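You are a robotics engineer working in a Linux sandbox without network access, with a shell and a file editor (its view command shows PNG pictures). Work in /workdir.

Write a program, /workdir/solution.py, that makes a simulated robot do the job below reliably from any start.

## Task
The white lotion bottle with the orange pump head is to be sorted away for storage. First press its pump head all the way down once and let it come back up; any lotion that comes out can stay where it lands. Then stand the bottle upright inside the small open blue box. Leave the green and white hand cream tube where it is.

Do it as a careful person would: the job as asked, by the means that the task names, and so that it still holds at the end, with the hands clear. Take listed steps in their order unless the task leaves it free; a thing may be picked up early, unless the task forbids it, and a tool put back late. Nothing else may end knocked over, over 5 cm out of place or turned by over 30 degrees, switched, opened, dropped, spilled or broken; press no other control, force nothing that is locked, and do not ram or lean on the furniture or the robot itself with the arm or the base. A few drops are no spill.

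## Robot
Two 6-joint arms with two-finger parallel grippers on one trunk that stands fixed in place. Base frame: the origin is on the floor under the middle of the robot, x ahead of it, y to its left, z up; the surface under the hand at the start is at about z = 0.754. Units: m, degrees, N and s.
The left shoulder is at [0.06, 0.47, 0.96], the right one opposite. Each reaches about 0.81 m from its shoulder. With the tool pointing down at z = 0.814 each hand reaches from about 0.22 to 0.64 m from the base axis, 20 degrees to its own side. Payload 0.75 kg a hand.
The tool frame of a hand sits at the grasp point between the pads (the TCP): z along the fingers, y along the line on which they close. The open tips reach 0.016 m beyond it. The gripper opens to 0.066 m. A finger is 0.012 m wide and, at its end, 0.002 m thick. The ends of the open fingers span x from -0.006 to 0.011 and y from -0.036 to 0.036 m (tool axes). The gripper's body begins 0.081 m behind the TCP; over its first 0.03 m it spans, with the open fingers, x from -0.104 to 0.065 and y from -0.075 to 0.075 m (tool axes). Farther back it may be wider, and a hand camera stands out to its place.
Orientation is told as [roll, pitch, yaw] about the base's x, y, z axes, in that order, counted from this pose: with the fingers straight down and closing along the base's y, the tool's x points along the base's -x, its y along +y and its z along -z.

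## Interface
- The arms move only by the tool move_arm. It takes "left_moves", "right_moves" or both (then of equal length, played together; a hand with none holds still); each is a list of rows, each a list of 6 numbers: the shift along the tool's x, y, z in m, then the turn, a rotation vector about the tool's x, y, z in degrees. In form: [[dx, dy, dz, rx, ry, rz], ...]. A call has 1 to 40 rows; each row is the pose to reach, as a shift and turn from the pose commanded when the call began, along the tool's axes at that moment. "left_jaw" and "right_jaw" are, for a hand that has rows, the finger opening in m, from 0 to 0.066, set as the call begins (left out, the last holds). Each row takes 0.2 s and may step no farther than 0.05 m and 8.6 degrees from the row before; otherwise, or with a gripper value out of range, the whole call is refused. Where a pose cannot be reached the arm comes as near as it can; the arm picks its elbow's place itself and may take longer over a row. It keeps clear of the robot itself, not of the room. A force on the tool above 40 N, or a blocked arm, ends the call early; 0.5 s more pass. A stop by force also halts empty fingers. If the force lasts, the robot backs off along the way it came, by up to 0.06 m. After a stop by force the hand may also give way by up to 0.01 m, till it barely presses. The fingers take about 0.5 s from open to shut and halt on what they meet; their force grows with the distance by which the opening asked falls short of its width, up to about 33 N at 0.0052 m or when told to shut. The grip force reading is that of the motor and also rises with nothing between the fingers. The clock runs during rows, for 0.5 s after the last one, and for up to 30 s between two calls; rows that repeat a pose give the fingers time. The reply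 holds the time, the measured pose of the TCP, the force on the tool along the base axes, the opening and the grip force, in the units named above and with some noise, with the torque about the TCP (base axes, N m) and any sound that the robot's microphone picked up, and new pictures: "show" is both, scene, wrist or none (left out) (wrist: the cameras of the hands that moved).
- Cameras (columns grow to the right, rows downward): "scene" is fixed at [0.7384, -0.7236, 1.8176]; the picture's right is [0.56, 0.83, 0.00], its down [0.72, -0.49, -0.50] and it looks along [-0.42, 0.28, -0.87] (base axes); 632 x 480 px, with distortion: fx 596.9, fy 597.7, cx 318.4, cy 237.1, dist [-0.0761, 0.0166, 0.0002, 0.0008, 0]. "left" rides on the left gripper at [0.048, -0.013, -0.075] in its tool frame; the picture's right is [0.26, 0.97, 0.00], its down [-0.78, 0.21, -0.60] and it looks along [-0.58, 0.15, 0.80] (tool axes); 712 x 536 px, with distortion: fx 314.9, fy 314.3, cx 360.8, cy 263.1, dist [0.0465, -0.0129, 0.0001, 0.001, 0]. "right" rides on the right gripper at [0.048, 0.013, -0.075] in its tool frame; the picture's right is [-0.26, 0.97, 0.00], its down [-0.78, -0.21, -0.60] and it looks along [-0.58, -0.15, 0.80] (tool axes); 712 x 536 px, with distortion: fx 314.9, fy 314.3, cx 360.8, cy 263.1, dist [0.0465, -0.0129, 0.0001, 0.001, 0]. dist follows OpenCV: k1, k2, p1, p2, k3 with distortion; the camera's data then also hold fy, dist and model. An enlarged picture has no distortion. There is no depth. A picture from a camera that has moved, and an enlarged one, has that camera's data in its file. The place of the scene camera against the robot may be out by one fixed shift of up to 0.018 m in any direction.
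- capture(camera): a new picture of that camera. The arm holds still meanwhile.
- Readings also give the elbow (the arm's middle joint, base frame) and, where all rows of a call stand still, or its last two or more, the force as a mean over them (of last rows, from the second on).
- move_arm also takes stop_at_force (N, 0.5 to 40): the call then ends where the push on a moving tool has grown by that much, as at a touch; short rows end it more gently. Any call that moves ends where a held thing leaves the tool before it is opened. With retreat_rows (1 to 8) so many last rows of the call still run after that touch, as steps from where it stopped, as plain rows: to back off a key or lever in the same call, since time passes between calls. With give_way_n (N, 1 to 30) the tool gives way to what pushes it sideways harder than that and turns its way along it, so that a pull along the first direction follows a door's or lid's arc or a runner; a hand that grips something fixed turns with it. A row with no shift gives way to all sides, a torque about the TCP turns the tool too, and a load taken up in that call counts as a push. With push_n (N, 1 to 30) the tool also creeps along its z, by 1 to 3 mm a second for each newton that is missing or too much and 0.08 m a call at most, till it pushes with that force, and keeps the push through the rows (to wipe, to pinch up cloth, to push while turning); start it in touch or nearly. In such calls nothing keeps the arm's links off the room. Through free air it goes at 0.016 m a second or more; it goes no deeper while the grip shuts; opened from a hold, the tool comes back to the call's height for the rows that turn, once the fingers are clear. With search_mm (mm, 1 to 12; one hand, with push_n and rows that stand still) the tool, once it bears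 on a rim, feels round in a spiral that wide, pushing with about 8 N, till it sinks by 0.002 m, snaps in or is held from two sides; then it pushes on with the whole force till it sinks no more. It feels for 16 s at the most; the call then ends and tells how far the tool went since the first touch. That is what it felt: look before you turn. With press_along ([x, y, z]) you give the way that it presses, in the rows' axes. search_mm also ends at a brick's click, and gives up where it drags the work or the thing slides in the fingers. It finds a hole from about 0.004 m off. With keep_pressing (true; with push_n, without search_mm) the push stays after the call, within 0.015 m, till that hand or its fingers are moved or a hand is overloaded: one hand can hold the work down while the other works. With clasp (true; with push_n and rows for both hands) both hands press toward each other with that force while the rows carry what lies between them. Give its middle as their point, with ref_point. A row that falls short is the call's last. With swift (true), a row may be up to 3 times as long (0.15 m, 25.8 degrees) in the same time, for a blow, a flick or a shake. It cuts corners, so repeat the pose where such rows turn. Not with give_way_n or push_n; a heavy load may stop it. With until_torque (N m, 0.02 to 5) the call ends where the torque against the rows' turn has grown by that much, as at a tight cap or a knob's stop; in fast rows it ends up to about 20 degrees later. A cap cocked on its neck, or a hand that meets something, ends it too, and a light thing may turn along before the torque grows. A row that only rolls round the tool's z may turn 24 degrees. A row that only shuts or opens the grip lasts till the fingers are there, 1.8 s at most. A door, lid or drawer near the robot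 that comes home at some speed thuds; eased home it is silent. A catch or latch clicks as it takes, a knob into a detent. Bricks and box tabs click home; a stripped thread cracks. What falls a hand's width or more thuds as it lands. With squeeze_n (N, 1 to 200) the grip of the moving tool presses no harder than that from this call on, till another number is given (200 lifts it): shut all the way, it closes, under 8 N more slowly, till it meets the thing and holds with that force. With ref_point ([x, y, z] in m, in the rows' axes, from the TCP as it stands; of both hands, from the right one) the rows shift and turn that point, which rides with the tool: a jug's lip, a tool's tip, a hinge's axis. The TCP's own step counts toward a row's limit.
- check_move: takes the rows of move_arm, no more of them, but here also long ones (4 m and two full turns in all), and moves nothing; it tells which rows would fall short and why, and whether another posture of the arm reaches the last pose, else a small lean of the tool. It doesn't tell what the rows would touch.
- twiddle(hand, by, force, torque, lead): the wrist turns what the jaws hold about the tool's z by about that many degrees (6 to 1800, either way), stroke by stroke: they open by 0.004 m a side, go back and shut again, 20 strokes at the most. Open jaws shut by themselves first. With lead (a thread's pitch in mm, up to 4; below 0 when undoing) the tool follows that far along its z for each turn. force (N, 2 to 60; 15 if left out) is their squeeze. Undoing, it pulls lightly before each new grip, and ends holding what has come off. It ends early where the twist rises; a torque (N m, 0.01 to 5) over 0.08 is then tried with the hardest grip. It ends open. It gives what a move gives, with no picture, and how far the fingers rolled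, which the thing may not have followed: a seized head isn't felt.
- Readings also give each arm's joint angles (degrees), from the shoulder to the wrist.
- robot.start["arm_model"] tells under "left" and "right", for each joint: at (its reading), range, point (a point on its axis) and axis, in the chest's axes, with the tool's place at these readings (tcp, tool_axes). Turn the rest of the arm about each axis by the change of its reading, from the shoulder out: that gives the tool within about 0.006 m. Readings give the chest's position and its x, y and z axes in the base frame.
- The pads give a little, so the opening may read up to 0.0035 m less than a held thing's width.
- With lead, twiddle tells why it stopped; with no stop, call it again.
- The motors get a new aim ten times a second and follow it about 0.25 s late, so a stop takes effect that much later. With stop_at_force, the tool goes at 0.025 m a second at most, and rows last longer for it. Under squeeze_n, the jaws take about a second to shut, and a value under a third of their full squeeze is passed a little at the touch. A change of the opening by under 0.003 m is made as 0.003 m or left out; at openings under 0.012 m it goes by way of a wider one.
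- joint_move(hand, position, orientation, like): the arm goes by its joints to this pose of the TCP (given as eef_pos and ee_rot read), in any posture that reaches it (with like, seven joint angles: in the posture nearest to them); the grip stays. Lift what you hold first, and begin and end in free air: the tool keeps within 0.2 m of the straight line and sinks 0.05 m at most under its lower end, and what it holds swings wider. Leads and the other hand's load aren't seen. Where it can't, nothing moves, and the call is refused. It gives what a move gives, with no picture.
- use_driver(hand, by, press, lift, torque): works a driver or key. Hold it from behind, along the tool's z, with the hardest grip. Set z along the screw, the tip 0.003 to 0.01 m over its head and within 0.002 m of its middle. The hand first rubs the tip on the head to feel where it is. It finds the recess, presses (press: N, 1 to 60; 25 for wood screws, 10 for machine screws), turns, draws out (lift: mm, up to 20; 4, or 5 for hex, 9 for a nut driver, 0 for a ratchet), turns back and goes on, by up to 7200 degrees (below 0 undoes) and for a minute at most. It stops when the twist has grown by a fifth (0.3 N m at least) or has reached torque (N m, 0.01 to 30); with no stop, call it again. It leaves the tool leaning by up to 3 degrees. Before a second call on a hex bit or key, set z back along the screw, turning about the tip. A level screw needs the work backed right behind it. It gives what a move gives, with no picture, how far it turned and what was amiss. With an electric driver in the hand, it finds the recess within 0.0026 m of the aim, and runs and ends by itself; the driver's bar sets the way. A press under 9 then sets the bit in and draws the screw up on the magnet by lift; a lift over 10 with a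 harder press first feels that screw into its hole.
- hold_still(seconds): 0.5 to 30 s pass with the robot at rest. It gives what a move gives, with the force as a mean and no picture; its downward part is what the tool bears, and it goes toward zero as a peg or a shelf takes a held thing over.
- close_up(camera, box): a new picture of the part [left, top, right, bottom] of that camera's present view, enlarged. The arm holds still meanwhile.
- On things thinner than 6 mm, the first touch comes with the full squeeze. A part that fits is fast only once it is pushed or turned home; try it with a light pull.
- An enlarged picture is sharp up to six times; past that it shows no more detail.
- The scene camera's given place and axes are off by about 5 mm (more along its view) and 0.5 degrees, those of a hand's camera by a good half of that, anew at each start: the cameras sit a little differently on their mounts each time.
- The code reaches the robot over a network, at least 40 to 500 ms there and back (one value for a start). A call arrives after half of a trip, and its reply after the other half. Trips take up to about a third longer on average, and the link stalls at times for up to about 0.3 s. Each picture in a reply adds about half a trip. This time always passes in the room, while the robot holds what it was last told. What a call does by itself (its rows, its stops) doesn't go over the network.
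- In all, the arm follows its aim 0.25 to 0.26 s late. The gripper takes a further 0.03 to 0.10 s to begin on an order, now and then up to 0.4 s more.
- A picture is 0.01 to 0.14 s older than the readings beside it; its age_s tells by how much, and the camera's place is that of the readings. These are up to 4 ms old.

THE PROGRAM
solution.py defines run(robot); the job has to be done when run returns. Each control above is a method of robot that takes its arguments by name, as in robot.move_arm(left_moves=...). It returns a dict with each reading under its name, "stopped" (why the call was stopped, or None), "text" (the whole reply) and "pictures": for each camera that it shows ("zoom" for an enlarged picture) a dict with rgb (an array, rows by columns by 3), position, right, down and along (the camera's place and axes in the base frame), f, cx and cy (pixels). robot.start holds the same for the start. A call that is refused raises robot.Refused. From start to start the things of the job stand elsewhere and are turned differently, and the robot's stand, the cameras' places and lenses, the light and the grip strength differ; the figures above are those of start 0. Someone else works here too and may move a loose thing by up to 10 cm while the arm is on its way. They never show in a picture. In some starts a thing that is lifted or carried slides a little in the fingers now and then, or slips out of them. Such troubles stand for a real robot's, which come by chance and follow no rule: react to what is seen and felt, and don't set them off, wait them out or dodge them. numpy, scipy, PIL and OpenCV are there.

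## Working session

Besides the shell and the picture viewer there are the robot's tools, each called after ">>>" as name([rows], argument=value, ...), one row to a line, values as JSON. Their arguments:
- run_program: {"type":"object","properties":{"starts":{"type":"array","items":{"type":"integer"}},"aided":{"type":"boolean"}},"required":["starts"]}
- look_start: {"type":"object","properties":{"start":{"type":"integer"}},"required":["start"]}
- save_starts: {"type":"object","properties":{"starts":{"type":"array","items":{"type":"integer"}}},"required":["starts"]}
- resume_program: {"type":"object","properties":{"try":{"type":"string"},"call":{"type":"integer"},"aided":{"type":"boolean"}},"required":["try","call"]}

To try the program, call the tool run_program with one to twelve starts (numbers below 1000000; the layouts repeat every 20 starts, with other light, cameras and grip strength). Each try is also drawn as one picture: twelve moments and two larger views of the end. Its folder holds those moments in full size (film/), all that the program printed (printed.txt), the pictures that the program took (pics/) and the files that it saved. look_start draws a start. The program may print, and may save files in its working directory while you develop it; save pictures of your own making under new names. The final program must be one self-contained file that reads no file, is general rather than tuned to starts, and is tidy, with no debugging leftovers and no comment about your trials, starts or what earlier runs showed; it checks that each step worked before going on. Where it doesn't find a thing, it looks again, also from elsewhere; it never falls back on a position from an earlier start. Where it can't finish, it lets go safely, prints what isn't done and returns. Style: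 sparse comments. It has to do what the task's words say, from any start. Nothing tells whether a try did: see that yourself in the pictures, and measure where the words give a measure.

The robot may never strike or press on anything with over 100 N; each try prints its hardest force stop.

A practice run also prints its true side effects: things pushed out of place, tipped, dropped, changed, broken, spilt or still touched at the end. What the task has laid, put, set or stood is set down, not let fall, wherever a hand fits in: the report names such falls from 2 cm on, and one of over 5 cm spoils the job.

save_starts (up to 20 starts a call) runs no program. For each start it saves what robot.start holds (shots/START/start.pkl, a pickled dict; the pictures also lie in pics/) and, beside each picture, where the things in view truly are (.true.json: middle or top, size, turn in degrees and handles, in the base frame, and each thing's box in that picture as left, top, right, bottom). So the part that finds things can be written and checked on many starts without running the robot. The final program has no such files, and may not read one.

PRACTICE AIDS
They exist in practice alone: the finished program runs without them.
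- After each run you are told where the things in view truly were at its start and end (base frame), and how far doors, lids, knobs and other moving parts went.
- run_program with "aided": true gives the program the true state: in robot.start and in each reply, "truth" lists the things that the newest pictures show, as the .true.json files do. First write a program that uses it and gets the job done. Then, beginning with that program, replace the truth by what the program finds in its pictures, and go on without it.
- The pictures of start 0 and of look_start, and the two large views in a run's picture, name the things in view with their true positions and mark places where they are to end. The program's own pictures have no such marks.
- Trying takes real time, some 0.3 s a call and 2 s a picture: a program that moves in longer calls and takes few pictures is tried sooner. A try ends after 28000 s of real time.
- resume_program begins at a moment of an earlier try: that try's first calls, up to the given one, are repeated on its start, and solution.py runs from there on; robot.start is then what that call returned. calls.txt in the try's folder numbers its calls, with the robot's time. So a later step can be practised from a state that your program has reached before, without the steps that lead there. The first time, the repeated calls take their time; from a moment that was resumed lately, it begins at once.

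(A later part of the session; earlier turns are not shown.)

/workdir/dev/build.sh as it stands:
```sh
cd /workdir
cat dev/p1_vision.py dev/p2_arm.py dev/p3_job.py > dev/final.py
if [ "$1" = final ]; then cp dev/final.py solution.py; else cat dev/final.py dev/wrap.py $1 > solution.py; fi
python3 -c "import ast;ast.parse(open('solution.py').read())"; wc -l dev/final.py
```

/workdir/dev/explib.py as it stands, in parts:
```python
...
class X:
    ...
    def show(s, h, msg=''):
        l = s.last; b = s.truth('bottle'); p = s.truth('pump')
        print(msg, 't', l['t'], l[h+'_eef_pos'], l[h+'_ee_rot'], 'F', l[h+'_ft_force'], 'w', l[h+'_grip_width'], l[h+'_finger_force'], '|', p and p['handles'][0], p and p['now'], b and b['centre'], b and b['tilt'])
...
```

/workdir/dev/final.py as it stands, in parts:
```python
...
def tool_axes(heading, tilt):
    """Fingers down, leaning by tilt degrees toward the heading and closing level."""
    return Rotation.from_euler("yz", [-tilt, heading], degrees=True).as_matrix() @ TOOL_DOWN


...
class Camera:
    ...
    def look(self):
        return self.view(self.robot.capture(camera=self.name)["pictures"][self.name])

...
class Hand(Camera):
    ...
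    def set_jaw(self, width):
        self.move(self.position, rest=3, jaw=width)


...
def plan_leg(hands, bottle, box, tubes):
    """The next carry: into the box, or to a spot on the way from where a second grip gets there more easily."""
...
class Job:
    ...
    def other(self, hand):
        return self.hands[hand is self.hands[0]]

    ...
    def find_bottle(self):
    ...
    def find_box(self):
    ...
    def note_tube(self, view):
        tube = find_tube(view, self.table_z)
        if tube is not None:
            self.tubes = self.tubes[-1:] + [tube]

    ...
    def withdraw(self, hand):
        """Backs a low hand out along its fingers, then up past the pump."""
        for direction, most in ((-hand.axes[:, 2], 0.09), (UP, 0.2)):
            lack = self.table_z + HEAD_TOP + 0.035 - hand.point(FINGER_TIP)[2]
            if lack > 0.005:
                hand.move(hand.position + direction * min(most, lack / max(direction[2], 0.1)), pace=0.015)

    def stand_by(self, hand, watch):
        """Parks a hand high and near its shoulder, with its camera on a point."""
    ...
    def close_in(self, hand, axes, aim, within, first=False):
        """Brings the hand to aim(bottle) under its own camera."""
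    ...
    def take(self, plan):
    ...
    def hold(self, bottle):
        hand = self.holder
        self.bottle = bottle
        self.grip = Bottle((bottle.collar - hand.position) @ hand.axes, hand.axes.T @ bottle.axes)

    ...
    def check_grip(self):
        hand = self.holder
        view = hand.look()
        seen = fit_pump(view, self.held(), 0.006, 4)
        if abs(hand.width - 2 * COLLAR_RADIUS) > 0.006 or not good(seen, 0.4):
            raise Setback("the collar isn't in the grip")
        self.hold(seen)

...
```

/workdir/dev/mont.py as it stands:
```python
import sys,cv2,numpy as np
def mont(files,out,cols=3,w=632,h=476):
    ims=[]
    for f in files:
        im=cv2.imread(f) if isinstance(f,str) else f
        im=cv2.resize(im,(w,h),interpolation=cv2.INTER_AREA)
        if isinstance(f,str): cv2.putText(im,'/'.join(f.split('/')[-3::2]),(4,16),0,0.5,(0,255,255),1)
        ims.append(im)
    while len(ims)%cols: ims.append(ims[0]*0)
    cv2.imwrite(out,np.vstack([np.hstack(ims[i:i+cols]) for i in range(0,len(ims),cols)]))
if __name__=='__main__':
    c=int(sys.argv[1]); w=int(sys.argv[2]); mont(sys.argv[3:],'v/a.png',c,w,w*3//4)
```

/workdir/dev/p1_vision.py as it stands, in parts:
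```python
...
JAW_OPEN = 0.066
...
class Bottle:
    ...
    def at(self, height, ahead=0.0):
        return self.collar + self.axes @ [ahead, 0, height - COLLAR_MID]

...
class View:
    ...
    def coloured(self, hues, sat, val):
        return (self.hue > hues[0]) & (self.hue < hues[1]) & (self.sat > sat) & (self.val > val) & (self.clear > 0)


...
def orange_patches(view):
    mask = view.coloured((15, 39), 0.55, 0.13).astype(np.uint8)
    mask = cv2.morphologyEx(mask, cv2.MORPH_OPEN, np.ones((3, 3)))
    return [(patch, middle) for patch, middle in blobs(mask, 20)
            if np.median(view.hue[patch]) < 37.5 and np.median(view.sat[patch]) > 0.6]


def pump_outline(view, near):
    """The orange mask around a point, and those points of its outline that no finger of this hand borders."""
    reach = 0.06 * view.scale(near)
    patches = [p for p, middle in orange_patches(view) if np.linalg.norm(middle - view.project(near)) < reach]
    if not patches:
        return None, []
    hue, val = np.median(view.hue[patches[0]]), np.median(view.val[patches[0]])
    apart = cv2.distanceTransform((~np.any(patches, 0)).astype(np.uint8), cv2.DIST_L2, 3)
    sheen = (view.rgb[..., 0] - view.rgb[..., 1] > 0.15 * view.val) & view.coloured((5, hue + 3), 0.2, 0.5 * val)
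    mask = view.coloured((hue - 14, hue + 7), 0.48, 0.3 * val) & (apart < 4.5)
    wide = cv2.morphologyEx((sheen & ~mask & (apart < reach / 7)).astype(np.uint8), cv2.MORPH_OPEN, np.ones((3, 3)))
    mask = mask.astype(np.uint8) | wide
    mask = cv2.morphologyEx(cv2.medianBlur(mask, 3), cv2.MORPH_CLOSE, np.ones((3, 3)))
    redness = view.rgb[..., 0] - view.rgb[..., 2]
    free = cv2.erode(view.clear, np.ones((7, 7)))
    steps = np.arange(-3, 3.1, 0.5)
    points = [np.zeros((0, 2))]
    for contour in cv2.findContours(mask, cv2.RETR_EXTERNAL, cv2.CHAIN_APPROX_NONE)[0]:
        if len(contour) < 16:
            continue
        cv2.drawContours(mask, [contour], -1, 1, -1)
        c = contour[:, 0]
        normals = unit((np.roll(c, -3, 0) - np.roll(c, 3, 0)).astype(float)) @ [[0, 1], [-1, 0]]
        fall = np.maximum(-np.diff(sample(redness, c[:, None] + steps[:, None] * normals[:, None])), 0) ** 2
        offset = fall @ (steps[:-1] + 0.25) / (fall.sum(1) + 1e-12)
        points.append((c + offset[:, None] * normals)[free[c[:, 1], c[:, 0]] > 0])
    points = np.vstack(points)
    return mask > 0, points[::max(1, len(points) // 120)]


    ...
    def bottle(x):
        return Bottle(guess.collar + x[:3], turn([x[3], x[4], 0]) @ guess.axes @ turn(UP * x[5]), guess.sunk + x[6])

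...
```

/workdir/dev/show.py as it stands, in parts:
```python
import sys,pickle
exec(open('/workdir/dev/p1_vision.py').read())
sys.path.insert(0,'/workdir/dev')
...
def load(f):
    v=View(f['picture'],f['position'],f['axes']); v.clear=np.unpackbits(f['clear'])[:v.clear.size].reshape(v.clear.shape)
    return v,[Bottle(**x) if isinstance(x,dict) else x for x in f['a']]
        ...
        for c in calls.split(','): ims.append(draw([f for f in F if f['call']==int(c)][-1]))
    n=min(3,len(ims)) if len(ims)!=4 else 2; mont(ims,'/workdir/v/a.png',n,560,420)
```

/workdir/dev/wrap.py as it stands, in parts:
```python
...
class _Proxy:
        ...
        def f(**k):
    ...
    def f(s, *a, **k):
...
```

>>> run_program(starts=[1,21,41,16,5,0], aided=true)

```text
start 1: the program crashed; ended at 132 s after 109 calls; force stops 1, the hardest at 40 N; side effects: lotion is still touched; lotion pump is still touched; picture: runs/008_start1/film.png
truly, at the start (base frame, m): body lotion pump bottle pump middle [0.365, 0.04, 0.944], slid to -0.0 (shut 0.0, open 0.013); body lotion pump bottle middle [0.359, 0.048, 0.834], turned 128.0 degrees; card box top [0.549, 0.0, 0.75], turned -25.0 degrees; hand cream tube middle [0.305, 0.154, 0.816], turned -51.0 degrees
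truly, at the end (base frame, m): body lotion pump bottle pump middle [0.368, 0.033, 0.946], slid to 0.0002 (shut 0.0, open 0.013); body lotion pump bottle middle [0.368, 0.035, 0.836], turned 127.0 degrees; card box top [0.549, 0.0, 0.75], turned -25.0 degrees; hand cream tube middle [0.305, 0.154, 0.816], turned -51.0 degrees; gift box middle [0.549, 0.0, 0.772], turned -25.0 degrees
truly, parts that move: body lotion pump bottle pump slides from 0 (shut) to 13 (open) mm: -0 at the start, -0 to 0.4 on the way, 0.2 at the end
l 40 [ 2.6 -0.3  3.8] w 0.032 0.032 0.032 N 22.6 Fz -15.4 rose [21.8 22. ] 22.0
l 40 [ 0.9 -0.3 -4.1] w 0.0313 0.0313 0.0313 N 21.9 Fz -15.4 rose [20.3 20.5] 20.5
l 40 [ 3.6 -0.4  3.3] w 0.0324 0.0324 0.0324 N 22.1 Fz -15.3 rose [21.3 21.5] 22.0
l 40 [-0.8 -0.4 -5.3] w 0.0302 0.0169 0.0169 N 21.9 Fz -9.7 rose [29.2  0.5] 0.5
maxF 36 cpu 3
Traceback (most recent call last):
  File "solution.py", line 1034, in run
    try: _run(_Proxy(robot))
         ~~~~^^^^^^^^^^^^^^^
  File "solution.py", line 1060, in _run
    h.step_down(0.008, p0, ax)
    ~~~~~~~~~~~^^^^^^^^^^^^^^^
  File "solution.py", line 537, in step_down
    self.move(self.position + sideways - depth * UP, turn(0.7 * rotvec(axes @ self.axes.T)) @ self.axes, rest=2)
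    ~~~~~~~~~^^^^^^^^^^^^^^^^^^^^^^^^^^^^^^^^^^^^^^^^^^^^^^^^^^^^^^^^^^^^^^^^^^^^^^^^^^^^^^^^^^^^^^^^^^^^^^^^^^^
  File "solution.py", line 520, in move
    raise Setback(f"the {self.name} hand was stopped: {stopped}")
<run_path>.Setback: the left hand was stopped: stopped in row 3 (left hand): the force on the tool passed its limit at 40 N (the readings are from after the stop); the commanded pose is now the measured one

start 21: the program crashed; ended at 150 s after 118 calls; force stops 1, the hardest at 40 N; side effects: lotion is still touched; lotion pump is still touched; picture: runs/008_start21/film.png
truly, at the start (base frame, m): body lotion pump bottle pump middle [0.365, 0.04, 0.94], slid to -0.0 (shut 0.0, open 0.013); body lotion pump bottle middle [0.359, 0.048, 0.83], turned 128.0 degrees; card box top [0.549, 0.0, 0.746], turned -25.0 degrees; hand cream tube middle [0.305, 0.154, 0.812], turned -51.0 degrees; gift box middle [0.549, 0.0, 0.768], turned -25.0 degrees
truly, at the end (base frame, m): body lotion pump bottle pump middle [0.364, 0.034, 0.942], slid to -0.0 (shut 0.0, open 0.013); body lotion pump bottle middle [0.364, 0.037, 0.832], turned 110.0 degrees; card box top [0.549, 0.0, 0.746], turned -25.0 degrees; hand cream tube middle [0.305, 0.154, 0.812], turned -51.0 degrees; gift box middle [0.549, 0.0, 0.768], turned -25.0 degrees
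truly, parts that move: body lotion pump bottle pump slides from 0 (shut) to 13 (open) mm: -0 at the start, -0 to 0.3 on the way, -0 at the end
l 50 [ 1.8 -0.3  4.3] w 0.0325 0.0325 0.0325 N 20.3 Fz -14.1 rose [25. 26.] 26.5
l 50 [ 0.4 -0.2 -4.8] w 0.03 0.03 0.0298 N 20.2 Fz -14.5 rose [22.2 23. ] 23.0
l 50 [0.4 0.1 3.8] w 0.0325 0.0325 0.0325 N 20.2 Fz -14.4 rose [21.9 22.5] 22.5
l 50 [ 0.6 -0.3 -3.2] w 0.031 0.0229 0.0226 N 20.0 Fz -13.2 rose [24.   0.5] 0.5
maxF 37 cpu 3
Traceback (most recent call last):
  File "solution.py", line 1034, in run
    try: _run(_Proxy(robot))
         ~~~~^^^^^^^^^^^^^^^
  File "solution.py", line 1060, in _run
    h.step_down(0.008, p0, ax)
    ~~~~~~~~~~~^^^^^^^^^^^^^^^
  File "solution.py", line 537, in step_down
    self.move(self.position + sideways - depth * UP, turn(0.7 * rotvec(axes @ self.axes.T)) @ self.axes, rest=2)
    ~~~~~~~~~^^^^^^^^^^^^^^^^^^^^^^^^^^^^^^^^^^^^^^^^^^^^^^^^^^^^^^^^^^^^^^^^^^^^^^^^^^^^^^^^^^^^^^^^^^^^^^^^^^^
  File "solution.py", line 520, in move
    raise Setback(f"the {self.name} hand was stopped: {stopped}")
<run_path>.Setback: the left hand was stopped: stopped in row 2 (left hand): the force on the tool passed its limit at 40 N (the readings are from after the stop); the commanded pose is now the measured one

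start 41: the program ran to its end; ended at 325 s after 228 calls; force stops 0; side effects: none; picture: runs/008_start41/film.png
truly, at the start (base frame, m): body lotion pump bottle pump middle [0.365, 0.04, 0.947], slid to -0.0 (shut 0.0, open 0.013); body lotion pump bottle middle [0.359, 0.048, 0.838], turned 128.0 degrees; card box top [0.549, 0.0, 0.753], turned -25.0 degrees; hand cream tube middle [0.305, 0.154, 0.819], turned -51.0 degrees; gift box middle [0.549, 0.0, 0.775], turned -25.0 degrees
truly, at the end (base frame, m): body lotion pump bottle pump middle [0.378, 0.018, 0.947], slid to -0.0 (shut 0.0, open 0.013); body lotion pump bottle middle [0.372, 0.026, 0.838], turned 129.0 degrees; card box top [0.549, 0.0, 0.753], turned -25.0 degrees; hand cream tube middle [0.305, 0.154, 0.819], turned -51.0 degrees; gift box middle [0.549, 0.0, 0.775], turned -25.0 degrees
truly, parts that move: body lotion pump bottle pump slides from 0 (shut) to 13 (open) mm: -0 at the start, -0 to -0 on the way, -0 at the end
l 50 [3.2 0.1 3.4] w 0.0324 0.0324 0.0324 N 21.0 Fz -14.5 rose [23.7 24. ] 24.0
l 50 [-0.4  0.  -5. ] w 0.0299 0.0299 0.0299 N 20.7 Fz -14.9 rose [23.2 24. ] 24.5
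l 50 [ 2.1 -0.1  4.4] w 0.0324 0.0324 0.0324 N 21.0 Fz -13.5 rose [23.5 24. ] 25.0
l 50 [ 0.3  0.1 -3.8] w 0.0304 0.0301 0.0301 N 21.4 Fz -14.7 rose [22.  22.5] 22.5
l 50 [ 2.8 -0.   4. ] w 0.0324 0.0324 0.0324 N 20.8 Fz -13.6 rose [17.8 18.5] 19.0
l 50 [ 0.1  0.  -2.9] w 0.0311 0.0308 0.0308 N 20.2 Fz -15.4 rose [21.4 22. ] 22.0
l 45 [2.  0.2 3.3] w 0.0324 0.0324 0.0324 N 20.9 Fz -15.6 rose [19.6 20. ] 20.0
l 50 [ 1.8  0.4 -3.4] w 0.0311 0.0311 0.0311 N 21.4 Fz -14.2 rose [18.8 19.5] 19.5
maxF 21 cpu 6

start 16: the program crashed; ended at 73 s after 47 calls; force stops 0; side effects: lotion was dropped, not set down; body lotion pump bottle was let fall 5 cm into its place; picture: runs/008_start16/film.png
truly, at the start (base frame, m): body lotion pump bottle pump middle [0.466, -0.014, 0.944], slid to -0.0 (shut 0.0, open 0.013); body lotion pump bottle middle [0.475, -0.013, 0.834], turned 10.0 degrees; card box top [0.621, -0.194, 0.75], turned 102.0 degrees; hand cream tube middle [0.314, 0.111, 0.816], turned -45.0 degrees
truly, at the end (base frame, m): body lotion pump bottle pump middle [0.413, -0.004, 0.944], slid to -0.0 (shut 0.0, open 0.013); body lotion pump bottle middle [0.425, -0.002, 0.835], turned 6.0 degrees; card box top [0.621, -0.194, 0.75], turned 102.0 degrees; hand cream tube middle [0.314, 0.111, 0.816], turned -45.0 degrees; gift box middle [0.621, -0.194, 0.772], turned 102.0 degrees
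truly, parts that move: body lotion pump bottle pump slides from 0 (shut) to 13 (open) mm: -0 at the start, -0 to -0 on the way, -0 at the end
r 45 [2.3 0.5 4.7] w 0.0324 0.0324 0.0324 N 32.8 Fz -13.8 rose [12.1 12.5] 12.5
the collar isn't in the grip
maxF 28 cpu 2
Traceback (most recent call last):
  File "solution.py", line 1048, in _run
    try: job.take(plan); break
         ~~~~~~~~^^^^^^
  File "solution.py", line 1021, in f
    try: r = g(s, *a, **k)
             ~^^^^^^^^^^^^
  File "solution.py", line 867, in take
    self.check_grip()
    ~~~~~~~~~~~~~~~^^
  File "solution.py", line 1021, in f
    try: r = g(s, *a, **k)
             ~^^^^^^^^^^^^
  File "solution.py", line 882, in check_grip
    raise Setback("the collar isn't in the grip")
<run_path>.Setback: the collar isn't in the grip

During handling of the above exception, another exception occurred:

Traceback (most recent call last):
  File "solution.py", line 1034, in run
    try: _run(_Proxy(robot))
         ~~~~^^^^^^^^^^^^^^^
  File "solution.py", line 1049, in _run
    except Setback as s: print(s); job.withdraw(plan.hand)
                                   ~~~~~~~~~~~~^^^^^^^^^^^
  File "solution.py", line 781, in withdraw
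    hand.move(hand.position + direction * min(most, lack / max(direction[2], 0.1)), pace=0.015)
    ~~~~~~~~~^^^^^^^^^^^^^^^^^^^^^^^^^^^^^^^^^^^^^^^^^^^^^^^^^^^^^^^^^^^^^^^^^^^^^^^^^^^^^^^^^^
  File "solution.py", line 520, in move
    raise Setback(f"the {self.name} hand was stopped: {stopped}")
<run_path>.Setback: the right hand was stopped: stopped in row 7 (right hand): the held thing left the tool; the commanded pose is now the measured one

start 5: the program ran to its end; ended at 278 s after 214 calls; force stops 0; side effects: none; picture: runs/008_start5/film.png
truly, at the start (base frame, m): body lotion pump bottle pump middle [0.435, 0.071, 0.949], slid to -0.0 (shut 0.0, open 0.013); body lotion pump bottle middle [0.434, 0.081, 0.839], turned 97.0 degrees; card box top [0.576, -0.207, 0.755], turned -141.0 degrees; hand cream tube middle [0.283, 0.06, 0.821], turned -47.0 degrees
truly, at the end (base frame, m): body lotion pump bottle pump middle [0.457, 0.069, 0.949], slid to -0.0 (shut 0.0, open 0.013); body lotion pump bottle middle [0.456, 0.079, 0.839], turned 97.0 degrees; card box top [0.576, -0.207, 0.755], turned -141.0 degrees; hand cream tube middle [0.283, 0.06, 0.821], turned -47.0 degrees; gift box middle [0.576, -0.207, 0.777], turned -141.0 degrees
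truly, parts that move: body lotion pump bottle pump slides from 0 (shut) to 13 (open) mm: -0 at the start, -0 to -0 on the way, -0 at the end
l 35 [ 2.8 -0.3  5.2] w 0.0324 0.0324 0.0324 N 26.3 Fz -14.9 rose [18.1 18. ] 18.0
r 45 [ 1.1  0.3 -4.2] w 0.0307 0.0319 0.0319 N 25.8 Fz -11.4 rose [16.6  4. ] 4.0
l 45 [ 2.4 -0.1  4. ] w 0.0323 0.0323 0.0323 N 26.6 Fz -15.3 rose [14.5 15. ] 15.0
r 45 [-0.9  0.3 -2. ] w 0.0318 0.0318 0.0318 N 25.8 Fz -11.4 rose [16.9 17. ] 17.0
l 35 [ 3.2 -0.3  4.7] w 0.0323 0.0323 0.0323 N 26.3 Fz -15.1 rose [16.  16.5] 16.5
r 50 [ 0.9  0.3 -4.9] w 0.03 0.0298 0.0298 N 25.8 Fz -11.1 rose [18.4 18.5] 19.0
l 50 [ 2.4 -0.5  4.3] w 0.0324 0.0324 0.0324 N 26.1 Fz -14.4 rose [18.4 19. ] 19.0
r 45 [-0.8  0.3 -2.8] w 0.0315 0.0315 0.0315 N 26.5 Fz -11.7 rose [19.2 19.5] 19.5
maxF 34 cpu 8

start 0: the program ran to its end; ended at 276 s after 216 calls; force stops 0; side effects: none; picture: runs/008_start0/film.png
truly, at the start (base frame, m): body lotion pump bottle pump middle [0.505, -0.424, 0.953], slid to -0.0 (shut 0.0, open 0.013); body lotion pump bottle middle [0.495, -0.426, 0.843], turned -169.0 degrees; card box top [0.347, -0.655, 0.758], turned 174.0 degrees; hand cream tube middle [0.453, -0.199, 0.824], turned -92.0 degrees
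truly, at the end (base frame, m): body lotion pump bottle pump middle [0.525, -0.433, 0.953], slid to -0.0 (shut 0.0, open 0.013); body lotion pump bottle middle [0.515, -0.435, 0.843], turned -174.0 degrees; card box top [0.347, -0.655, 0.758], turned 174.0 degrees; hand cream tube middle [0.453, -0.199, 0.824], turned -92.0 degrees; gift box middle [0.347, -0.655, 0.78], turned 174.0 degrees; binder clip middle [0.629, -0.733, 1.152], turned -12.0 degrees; binder clip jaw middle [0.628, -0.74, 1.161], turned to -0.0 degrees (shut 0.0, open 40.0)
truly, parts that move: body lotion pump bottle pump slides from 0 (shut) to 13 (open) mm: -0 at the start, -0 to -0 on the way, -0 at the end; binder clip jaw turns from 0 (shut) to 40 (open) degrees: -0 at the start, -0 to -0 on the way, -0 at the end
r 25 [0.2 0.5 3.8] w 0.032 0.032 0.032 N 32.4 Fz -13.2 rose [30.3 30.5] 30.5
r 25 [ 0.5  0.7 -1.3] w 0.0323 0.0323 0.0323 N 32.5 Fz -14.7 rose [28.7 29. ] 29.0
r 25 [1.9 0.4 3.9] w 0.032 0.032 0.032 N 33.4 Fz -14.6 rose [28.9 29. ] 29.0
r 25 [ 0.4  0.6 -2.3] w 0.0318 0.0315 0.0315 N 32.8 Fz -13.8 rose [28.  28.5] 28.5
r 25 [3.3 0.5 4.4] w 0.032 0.032 0.032 N 33.5 Fz -14.0 rose [25.3 25.5] 25.5
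r 25 [ 0.2  0.9 -1.2] w 0.0323 0.0323 0.0323 N 33.3 Fz -14.0 rose [25.8 25.5] 25.5
r 25 [4.  0.5 4.3] w 0.0323 0.0195 0.0192 N 32.7 Fz -11.8 rose [29.4  1. ] 1.0
r 25 [ 2.2  0.6 -2.7] w 0.0315 0.0312 0.0312 N 31.3 Fz -14.1 rose [24.5 24.5] 24.5
maxF 19 cpu 6
```

```bash
cd /workdir; tail -22 runs/008_start16/trace.txt | cut -c1-200; python3 dev/show.py 008_start16:$(grep "pump q" runs/008_start16/trace.txt | tail -2 | sed 's/ *#\([0-9]*\).*/\1/' | paste -sd,)
```

```text
  = inspect collar err [-0.3  4.8  7.1] foot err [-0.3  4.8  7.1] 
  #37 57.7 r 8 [435.1 -13.3 953. ] [ -2.4 -46.6   9.7] F [-10.1 -16.    1. ] w 0.066 0.1   | [477.  -10.  910.7] lean 0.0 sunk -0.0
  #38 59.0 r 2 [437.9 -10.8 956.5] [ -1.7 -47.    9.5] F [-10.4 -15.7  -0.4] w 0.066 0.1   | [477.  -10.  910.7] lean 0.0 sunk -0.0
inspect right 
  #39 pump q0.94 [476.   -4.2 917.1] lean 0.5 sunk 0.0 err [-1.   5.8  6.3]
  = inspect collar err [-1.1  6.1  6.4] foot err [-1.1  6.1  6.4] 
  #40 61.5 r 5 [465.4  -5.6 928.7] [ -2.7 -47.3  10. ] F [-11.5 -17.1   0.8] w 0.066 0.0   | [477.  -10.  910.7] lean 0.0 sunk -0.0
inspect right 
  #41 pump q0.85 [476.6  -4.1 916.9] lean 0.5 sunk 0.0 err [-0.4  5.9  6.1]
  = inspect collar err [-0.4  5.9  6.1] foot err [-0.4  5.9  6.1] 
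  #42 63.7 r 3 [478.3  -4.2 913.9] [ -1.9 -47.1   9.2] F [-11.6 -18.3   1.7] w 0.066 0.1   | [477.  -10.  910.7] lean 0.0 sunk -0.0
inspect right 
  #43 pump q0.84 [476.8  -4.1 916.7] lean 0.4 sunk 0.0 err [-0.2  5.9  6. ]
  = inspect collar err [-0.2  5.9  6. ] foot err [-0.2  5.9  6. ] 
  #44 66.3 r 4 [480.   -3.7 913.8] [ -1.6 -47.2   9.2] F [-11.1 -17.4   0.8] w 0.0304 32.8   | [478.  -10.  910.7] lean 0.0 sunk -0.0
check_grip
  #45 pump q0.30 [476.7  -6.1 916.6] lean 0.5 sunk -0.0 err [-1.3  3.9  5.9]
!! check_grip Setback("the collar isn't in the grip")
!! take Setback("the collar isn't in the grip")
  #46 70.1 r 11 [418.7 -12.3 947.6] [ -4.8 -45.5  11.5] F [12.2 22.2 -7.9] w 0.03 32.9   | [415.1 -18.3 944.2] lean 4.5 sunk -0.0
  #47 72.8 r 7 [ 417.   -14.4 1010.9] [ -4.3 -45.8  11.2] F [-2.8 -7.9 -3.5] w 0.0 25.7 stopped in row 7 (right hand): the held thing left the tool; the comma  | [426.6  -2.7 911.2] lean 0.6 sunk -0.0
mount [array([ 11.7,   5.9, -28.7]), array([ 4.1,  0.9, -5.7])] twist [array([0., 0., 0.]), array([-1.1,  2.2,  1.1])]
```

View /workdir/v/a.png

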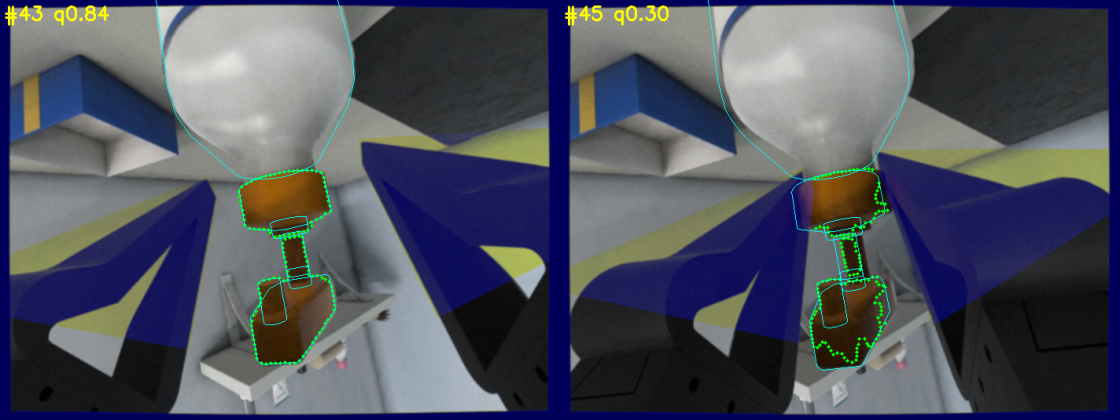

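```bash
cd /workdir; cat > dev/t6.py <<'E'
exec(open('/workdir/dev/show.py').read().split("if __name__")[0])
ims=[]
for run,c in (('008_start16',45),):
    F=pickle.load(open(f'/workdir/runs/{run}/fits.pkl','rb')); f=[f for f in F if f['call']==c][0]
    v,a=load(f)
    sl=np.s_[190:490,260:480]
    def cm(x): return cv2.applyColorMap((np.clip(x,0,1)*255).astype(np.uint8),cv2.COLORMAP_JET)
    ims+=[np.ascontiguousarray((v.rgb[sl][...,::-1]*600).clip(0,255).astype(np.uint8)),cm(v.hue[sl]/60),cm(v.sat[sl]),cm((v.rgb[...,0]-v.rgb[...,1])[sl]/(v.val[sl]+.02)*2),cm(v.val[sl]*3)]
    print(v.rgb[450,360]*255,v.hue[450,360],v.sat[450,360],v.val[450,360])
mont(ims,'/workdir/v/a.png',5,300,410)
E
python3 dev/t6.py
```

```text
[34.8 19.3  4.7] 29.082832 0.86542696 0.1365954
```

View /workdir/v/a.png

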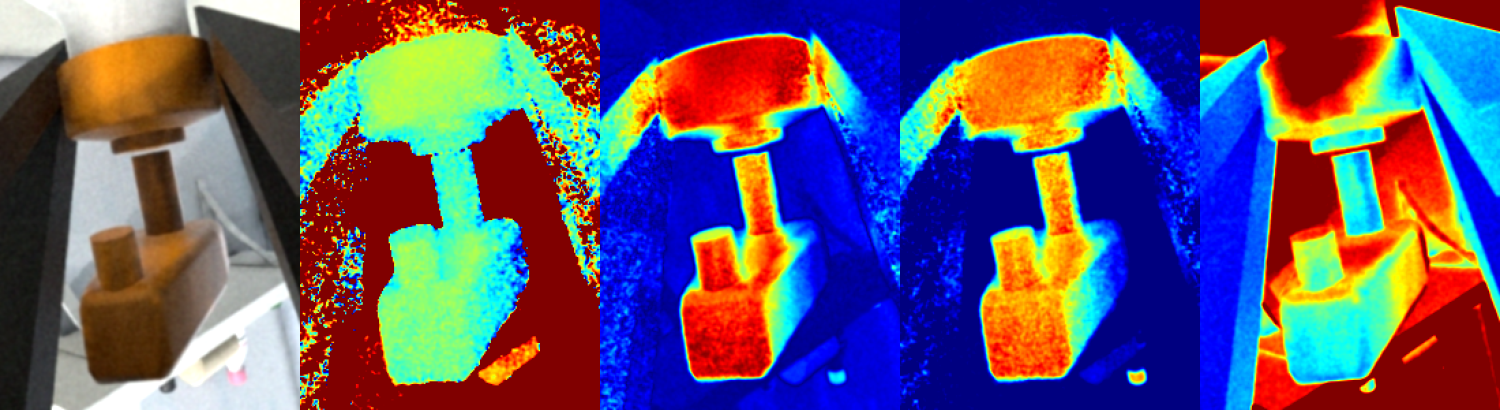

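```bash
cd /workdir; python3 - <<'E'
p='/workdir/dev/p1_vision.py'; s=open(p).read()
s=s.replace("view.coloured((5, hue + 3), 0.2, 0.5 * val)","view.coloured((5, hue + 3), 0.2, 0.4 * val)").replace("view.coloured((15, 39), 0.55, 0.13)","view.coloured((15, 39), 0.55, 0.07)").replace("apart < reach / 7","apart < reach / 6")
open(p,'w').write(s)
E
cat > dev/x1.py <<'E'

def _run(robot):
    job = Job(robot); job.find_bottle(); job.find_box(); job.note_tube(job.scene.look())
    plan, final = plan_leg(job.hands, job.bottle, job.box, job.tubes)
    job.stand_by(job.other(plan.hand), plan.path[-1])
    job.take(plan); h = plan.hand; job.table_z = job.bottle.at(0)[2]; h.set_jaw(JAW_OPEN)
    axes = tool_axes(plan.headings[0], plan.tilt); print(h.name, plan.tilt)
    for z in (14, 8, 2, -3):
        for x in (-9, -6, -3, 0, 3, 6, 9):
            pad = np.array([x, 0, z]) / 1000
            if (axes @ pad)[2] > 0.004: continue
            try:
                job.close_in(h, axes, lambda b: b.collar - axes @ pad, 0.0015)
                h.set_jaw(0); job.holder = h; job.hold(job.bottle); job.check_grip()
                print(x, z, job.grip.collar * 1000, h.width, 'q%.2f' % job.bottle.quality)
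            except Setback as s: print(x, z, s, h.width)
            job.holder = None; h.set_jaw(JAW_OPEN)
    job.withdraw(h)
E
sh dev/build.sh dev/x1.py
```

```text
972 dev/final.py
```

>>> run_program(starts=[16,0], aided=true)

```text
start 16: the program ran to its end; ended at 291 s after 225 calls; force stops 0; side effects: none; picture: runs/009_start16/film.png
truly, at the start (base frame, m): body lotion pump bottle pump middle [0.466, -0.014, 0.944], slid to -0.0 (shut 0.0, open 0.013); body lotion pump bottle middle [0.475, -0.013, 0.834], turned 10.0 degrees; card box top [0.621, -0.194, 0.75], turned 102.0 degrees; hand cream tube middle [0.314, 0.111, 0.816], turned -45.0 degrees
truly, at the end (base frame, m): body lotion pump bottle pump middle [0.465, -0.011, 0.944], slid to -0.0 (shut 0.0, open 0.013); body lotion pump bottle middle [0.475, -0.01, 0.834], turned 9.0 degrees; card box top [0.621, -0.194, 0.75], turned 102.0 degrees; hand cream tube middle [0.314, 0.111, 0.816], turned -45.0 degrees; gift box middle [0.621, -0.194, 0.772], turned 102.0 degrees
truly, parts that move: body lotion pump bottle pump slides from 0 (shut) to 13 (open) mm: -0 at the start, -0 to -0 on the way, -0 at the end
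right 45
-9 14 [-9.7  0.2 12.7] 0.0312 q0.62
-6 14 [-6.7  0.  14.3] 0.0312 q0.67
-3 14 [-1.9  0.1 14.6] 0.0316 q0.68
0 14 [ 1.2  0.  14.9] 0.0316 q0.69
3 14 [ 1.1  0.2 14.4] 0.032 q0.71
6 14 [ 7.4  0.2 14.1] 0.032 q0.75
9 14 [ 9.7  0.2 13.7] 0.0316 q0.74
-9 8 [-11.3   0.2   6.1] 0.0308 q0.59
-6 8 [-5.4 -0.   8.2] 0.0324 q0.59
-3 8 [-2.2  0.1  7.7] 0.0324 q0.62
0 8 [0.6 0.2 7.9] 0.0324 q0.65
3 8 [3.1 0.3 6.9] 0.0324 q0.68
6 8 [5.9 0.2 7.5] 0.0324 q0.75
9 8 [10.2  0.1  9.1] 0.0316 q0.78
-6 2 [-6.9  0.   1.2] 0.0324 q0.54
-3 2 [-3.4  0.   2.9] 0.0324 q0.59
0 2 [0.4 0.2 2.4] 0.0324 q0.68
3 2 [3.5 0.5 2.2] 0.0324 q0.69
6 2 [6.9 0.4 1.1] 0.032 q0.72
9 2 [8.9 0.3 2.2] 0.0312 q0.76
0 -3 [-0.5  0.2 -3. ] 0.0312 q0.65
3 -3 [ 3.1  0.4 -4.4] 0.0304 q0.64
6 -3 [ 6.9  0.4 -2.9] 0.0312 q0.72
9 -3 [ 9.5  0.5 -2.3] 0.0304 q0.73
maxF 26 cpu 7

start 0: the program ran to its end; ended at 209 s after 211 calls; force stops 0; side effects: none; picture: runs/009_start0/film.png
truly, at the start (base frame, m): body lotion pump bottle pump middle [0.505, -0.424, 0.953], slid to -0.0 (shut 0.0, open 0.013); body lotion pump bottle middle [0.495, -0.426, 0.843], turned -169.0 degrees; card box top [0.347, -0.655, 0.758], turned 174.0 degrees; hand cream tube middle [0.453, -0.199, 0.824], turned -92.0 degrees
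truly, at the end (base frame, m): body lotion pump bottle pump middle [0.504, -0.421, 0.953], slid to -0.0 (shut 0.0, open 0.013); body lotion pump bottle middle [0.494, -0.423, 0.843], turned -172.0 degrees; card box top [0.347, -0.655, 0.758], turned 174.0 degrees; hand cream tube middle [0.453, -0.199, 0.824], turned -92.0 degrees; gift box middle [0.347, -0.655, 0.78], turned 174.0 degrees; binder clip middle [0.629, -0.733, 1.152], turned -12.0 degrees; binder clip jaw middle [0.628, -0.74, 1.161], turned to -0.0 degrees (shut 0.0, open 40.0)
truly, parts that move: body lotion pump bottle pump slides from 0 (shut) to 13 (open) mm: -0 at the start, -0 to -0 on the way, -0 at the end; binder clip jaw turns from 0 (shut) to 40 (open) degrees: -0 at the start, -0 to -0 on the way, -0 at the end
right 25
-9 14 [-9.5  0.4 13.3] 0.0297 q0.94
-6 14 [-6.2  0.5 14.5] 0.0307 q0.96
-3 14 [-2.5  0.4 12.8] 0.0318 q0.96
0 14 [ 0.1  0.4 14.4] 0.0318 q0.97
3 14 [ 2.9  0.4 14.2] 0.0315 q0.96
6 14 [ 5.7  0.4 14.3] 0.0315 q0.96
9 14 [ 9.   0.4 13.8] 0.0315 q0.97
-9 8 [-9.9  0.4  7.3] 0.0305 q0.73
-6 8 [-6.6  0.4  8.1] 0.0323 q0.69
-3 8 [-3.4  0.5  7.9] 0.0323 q0.84
0 8 [-0.2  0.5  7.7] 0.0323 q0.84
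3 8 [2.5 0.5 7.7] 0.0323 q0.94
6 8 [5.7 0.5 7.8] 0.0323 q0.97
9 8 [8.  0.5 8.2] 0.032 q0.97
-9 2 [-9.1  0.6  1.8] 0.031 q0.68
-6 2 [-5.6  0.4  3.8] 0.032 q0.66
-3 2 [-3.1  0.5  2.3] 0.0323 q0.66
0 2 [-0.3  0.5  1.8] 0.0323 q0.71
3 2 [2.9 0.6 1.5] 0.0323 q0.75
6 2 [5.7 0.5 2.3] 0.0323 q0.80
9 2 [9.1 0.5 2.3] 0.032 q0.85
-3 -3 [-4.4  0.7 -3.2] 0.0307 q0.69
0 -3 [-0.6  0.6 -3.5] 0.0307 q0.78
3 -3 [ 1.7  0.8 -3.5] 0.0305 q0.81
6 -3 [ 5.5  0.5 -3.1] 0.0315 q0.80
9 -3 [ 9.4  0.3 -2.6] 0.0318 q0.78
maxF 16 cpu 7
```

```bash
cd /workdir; grep -A1 check_grip runs/009_start16/trace.txt | grep "pump q" | sed -n '11p;17p'; grep -A1 check_grip runs/009_start0/trace.txt | grep "pump q" | sed -n '10p;18p'; f(){ grep -A1 check_grip runs/$1/trace.txt | grep "pump q" | sed -n "$2" | sed 's/ *#\([0-9]*\).*/\1/' | paste -sd,; }; sed -i 's/n,560,420/n,712 if n<3 else 560,536 if n<3 else 420/' dev/show.py; python3 dev/show.py 009_start16:$(f 009_start16 '11p;17p') 009_start0:$(f 009_start0 '10p;18p')
```

```text
  #89 pump q0.62 [474.3  -3.5 916.8] lean 0.5 sunk -0.0 err [-0.7  6.3  5.6]
  #155 pump q0.59 [474.6  -5.6 916.8] lean 0.9 sunk -0.0 err [-0.4  7.   5.6]
  #82 pump q0.69 [ 494.2 -419.6  920.9] lean 0.2 sunk 0.0 err [0.2 4.4 1.2]
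  #140 pump q0.66 [ 494.2 -419.3  920.9] lean 0.1 sunk 0.0 err [0.2 4.7 1.2]
```

View /workdir/v/a.png

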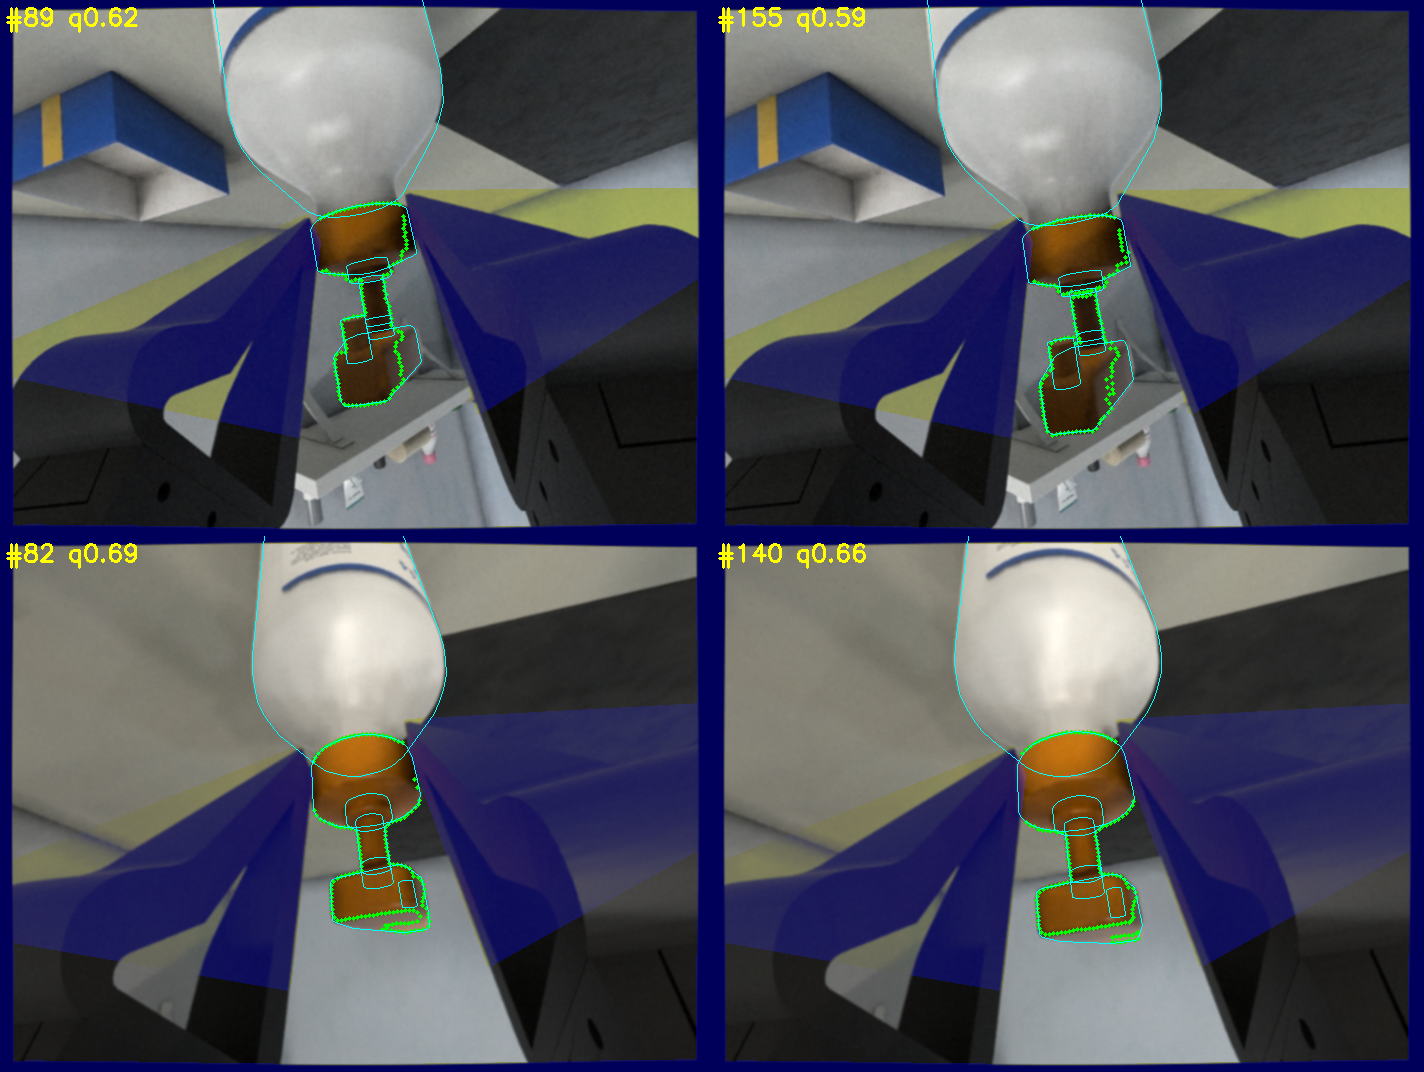

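```bash
cd /workdir; sed -n '/^push_home/,/^ease_off/p' runs/005_start1/trace.txt | grep -v "pump q" | head -21 | cut -c1-170;  sed -n '/^push_home/,/^inspect/p' runs/005_start16/trace.txt | grep -v "pump q" | cut -c1-170
```

```text
push_home left  
  #13 15.9 l 3 [362.7  47.4 985.4] [ -0.2  -4.6 -53.8] F [ 3.5 -7.2  6.3] w 0.0   | [359.   48.  910.7] lean 0.0 sunk -0.0
  #14 17.1 l 3 [362.2  50.2 976.6] [ -0.2  -4.  -53.6] F [  6.4 -10.9   5.7] w 0.0   | [359.   48.  910.7] lean 0.0 sunk -0.0
  #15 18.3 l 3 [363.   50.6 973.1] [ -0.2  -4.2 -53.5] F [ 6.5 -9.3  6. ] w 0.0   | [359.   48.  910.7] lean 0.0 sunk -0.0
  #16 19.4 l 3 [363.7  50.3 967.4] [ -0.2  -4.4 -53.5] F [ 7.3 -9.8  6.5] w 0.0   | [359.   48.  910.3] lean 0.0 sunk 0.2
  #17 20.6 l 3 [363.5  50.  963.6] [ -0.2  -4.6 -53.5] F [ 11.1 -15.5  11.6] w 0.0   | [359.   48.  910.7] lean 0.0 sunk 4.0
  #18 21.7 l 3 [363.7  50.1 961.2] [ -0.2  -4.7 -53.5] F [ 10.7 -16.1  13.8] w 0.0   | [359.   48.  910.7] lean 0.0 sunk 6.0
  #20 23.1 l 3 [363.6  50.2 960.3] [ -0.2  -5.1 -53.5] F [ 2.3 -4.   9.8] w 0.0   | [359.   48.  910.7] lean 0.0 sunk 7.0
  #22 24.4 l 3 [363.5  50.2 959.9] [ -0.2  -5.1 -53.7] F [  8.3 -13.6  15.9] w 0.0   | [359.   48.  910.4] lean 0.0 sunk 7.4
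  #24 25.8 l 3 [363.3  50.2 958.1] [ -0.3  -5.1 -53.7] F [  7.9 -11.7  18.5] w 0.0   | [359.   48.  910.4] lean 0.0 sunk 9.3
  #26 27.1 l 3 [363.2  51.2 958.3] [ -0.3  -4.8 -53.7] F [-8.4 11.6  9.6] w 0.0   | [358.4  49.1 910.9] lean 0.4 sunk 9.3
  #28 28.4 l 3 [363.4  51.  957.3] [ -0.2  -4.7 -53.4] F [-6.1  9.5 13.6] w 0.0   | [358.4  48.6 910.4] lean 0.4 sunk 10.4
  #30 29.7 l 3 [363.2  50.7 956.6] [ -0.2  -4.7 -53.3] F [-2.4  3.  17.7] w 0.0   | [359.   48.6 910.7] lean 0.3 sunk 11.0
  #32 31.0 l 3 [363.6  50.2 955.4] [ -0.2  -4.8 -53.4] F [ 2.  -3.2 23.4] w 0.0   | [359.   48.  910.8] lean 0.0 sunk 12.1
  #34 32.3 l 3 [363.7  50.3 954.5] [ -0.1  -4.9 -53.5] F [ 2.3 -3.8 30.1] w 0.0   | [359.   48.  910.7] lean 0.0 sunk 13.0
  #36 33.6 l 3 [363.7  50.2 954.5] [ -0.1  -4.9 -53.6] F [-1.2  1.4 29.7] w 0.0   | [359.   48.  910.7] lean 0.0 sunk 13.0
  #38 34.8 l 3 [364.8  50.6 961.2] [ -0.1  -5.7 -53.6] F [-2.9  5.2  4.9] w 0.0014 stopped in row 3 (left hand): the force on the tool passed its limit at 40 N (the readi
!! push_home Setback('the left hand was stopped: stopped in row 3 (left hand): the force on the tool passed its limit at 40 N (the readings are from after the stop); the 
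ease_off left  
push_home left  
  #56 52.5 l 3 [361.8  52.1 982.7] [ -0.1  -4.4 -53.7] F [-4.6  3.3  3. ] w 0.0  ['stops so far: 1, the hardest at 40 N'] | [359.   48.  910.7] lean 0.0 sunk -0.0
push_home right  
  #9 16.6 r 3 [471.6 -15.5 985.5] [ -2.  -29.9  49.5] F [5.1 3.3 7. ] w 0.0   | [475.  -13.  910.7] lean 0.0 sunk -0.0
  #10 18.1 r 3 [469.8 -15.5 978.4] [ -2.  -29.7  49.5] F [5.3 4.4 6.3] w 0.0   | [475.  -13.  910.7] lean 0.0 sunk -0.0
  #11 19.5 r 3 [469.6 -15.3 975. ] [ -2.  -29.8  49.5] F [3.8 3.  6.2] w 0.0   | [475.  -13.  910.7] lean 0.0 sunk -0.0
  #12 21.0 r 3 [468.7 -15.7 969.6] [ -2.  -29.7  49.5] F [4.2 4.8 7. ] w 0.0   | [475.  -13.  910.7] lean 0.0 sunk -0.0
  #13 22.5 r 3 [468.8 -15.5 967.5] [ -2.2 -29.8  49.6] F [-1.8 -3.   4.1] w 0.0   | [475.  -13.  910.4] lean 0.0 sunk 0.4
  #14 24.0 r 3 [469.7 -14.2 966.4] [ -2.2 -30.1  49.7] F [2.9 2.9 9.5] w 0.0   | [476.  -11.9 910.5] lean 0.3 sunk 1.6
  #15 25.6 r 3 [469.  -14.5 964.6] [ -2.1 -30.   49.6] F [ 3.3  3.9 10.1] w 0.0   | [476.  -12.  910.9] lean 0.0 sunk 3.4
  #16 27.1 r 3 [469.5 -13.9 961.6] [ -2.1 -30.4  49.6] F [ 7.  7. 14.] w 0.0   | [476.  -11.3 911.3] lean 0.5 sunk 6.1
  #17 28.6 r 3 [469.2 -14.2 959.9] [ -2.1 -30.3  49.6] F [ 9.3  9.  15.5] w 0.0   | [476.  -11.3 910.6] lean 0.5 sunk 7.8
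  #19 30.9 r 3 [469.2 -15.  958.7] [ -1.9 -30.2  49.5] F [ 3.8  4.8 16.8] w 0.0   | [476.  -12.  910.6] lean 0.0 sunk 8.7
  #21 33.1 r 3 [469.  -15.1 956.3] [ -1.9 -30.3  49.5] F [ 5.3  6.8 18. ] w 0.0   | [476.  -12.  910.8] lean 0.0 sunk 11.1
  #23 35.2 r 3 [469.  -15.1 956.3] [ -2.  -30.3  49.6] F [ 2.4  2.1 18.7] w 0.0   | [476.  -12.4 910.8] lean 0.3 sunk 11.1
  #25 37.4 r 3 [469.3 -14.6 954.5] [ -2.  -30.5  49.7] F [ 8.6  9.7 24.6] w 0.0   | [476.  -12.  910.7] lean 0.0 sunk 12.9
  #27 39.5 r 3 [469.2 -14.7 954.4] [ -2.1 -30.5  49.7] F [ 3.5  4.7 22.4] w 0.0   | [476.  -12.  910.7] lean 0.0 sunk 12.9
  #29 41.6 r 3 [469.  -15.  954.2] [ -2.  -30.4  49.5] F [-6.5 -6.9 22.3] w 0.0   | [476.  -13.  910.7] lean 0.0 sunk 13.0
ease_off right  
  #31 43.7 r 3 [467.4 -17.5 957.8] [ -2.2 -28.8  49.5] F [-11.9 -12.5  11.2] w 0.0   | [474.3 -14.7 911.2] lean 0.8 sunk 10.0
  #32 45.2 r 3 [467.9 -17.5 961. ] [ -2.3 -27.9  49.5] F [-12.1 -12.3   5.1] w 0.0   | [474.3 -14.7 911.2] lean 0.8 sunk 6.9
  #33 46.7 r 3 [467.1 -17.1 964.8] [ -2.  -27.6  49.8] F [-10.3 -12.    2. ] w 0.0   | [473.3 -13.7 911.2] lean 0.8 sunk 3.0
  #34 48.2 r 3 [467.9 -17.2 968.7] [ -2.  -27.6  49.4] F [-11.1 -13.5  -4.2] w 0.0   | [476.  -13.  910.7] lean 0.0 sunk -0.0
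  #35 49.7 r 3 [468.9 -16.2 972.1] [ -2.1 -28.1  49.4] F [-8.  -8.9 -6.2] w 0.0   | [476.  -13.  910.7] lean 0.0 sunk -0.0
  #36 51.2 r 3 [469.6 -14.2 980.9] [ -2.  -28.4  49.9] F [-2.6 -2.5 -6.7] w 0.0   | [476.  -13.  910.7] lean 0.0 sunk -0.0
  #37 53.4 r 4 [469.6 -14.2 980.9] [ -2.  -28.4  49.9] F [-2.5 -1.8 -6. ] w 0.0656   | [476.  -13.  910.7] lean 0.0 sunk -0.0
  #38 54.8 r 3 [ 463.7  -21.3 1008.6] [ -2.  -30.   49.6] F [18.5 19.7  2.1] w 0.0656   | [476.  -13.  910.7] lean 0.0 sunk -0.0
inspect right 
```

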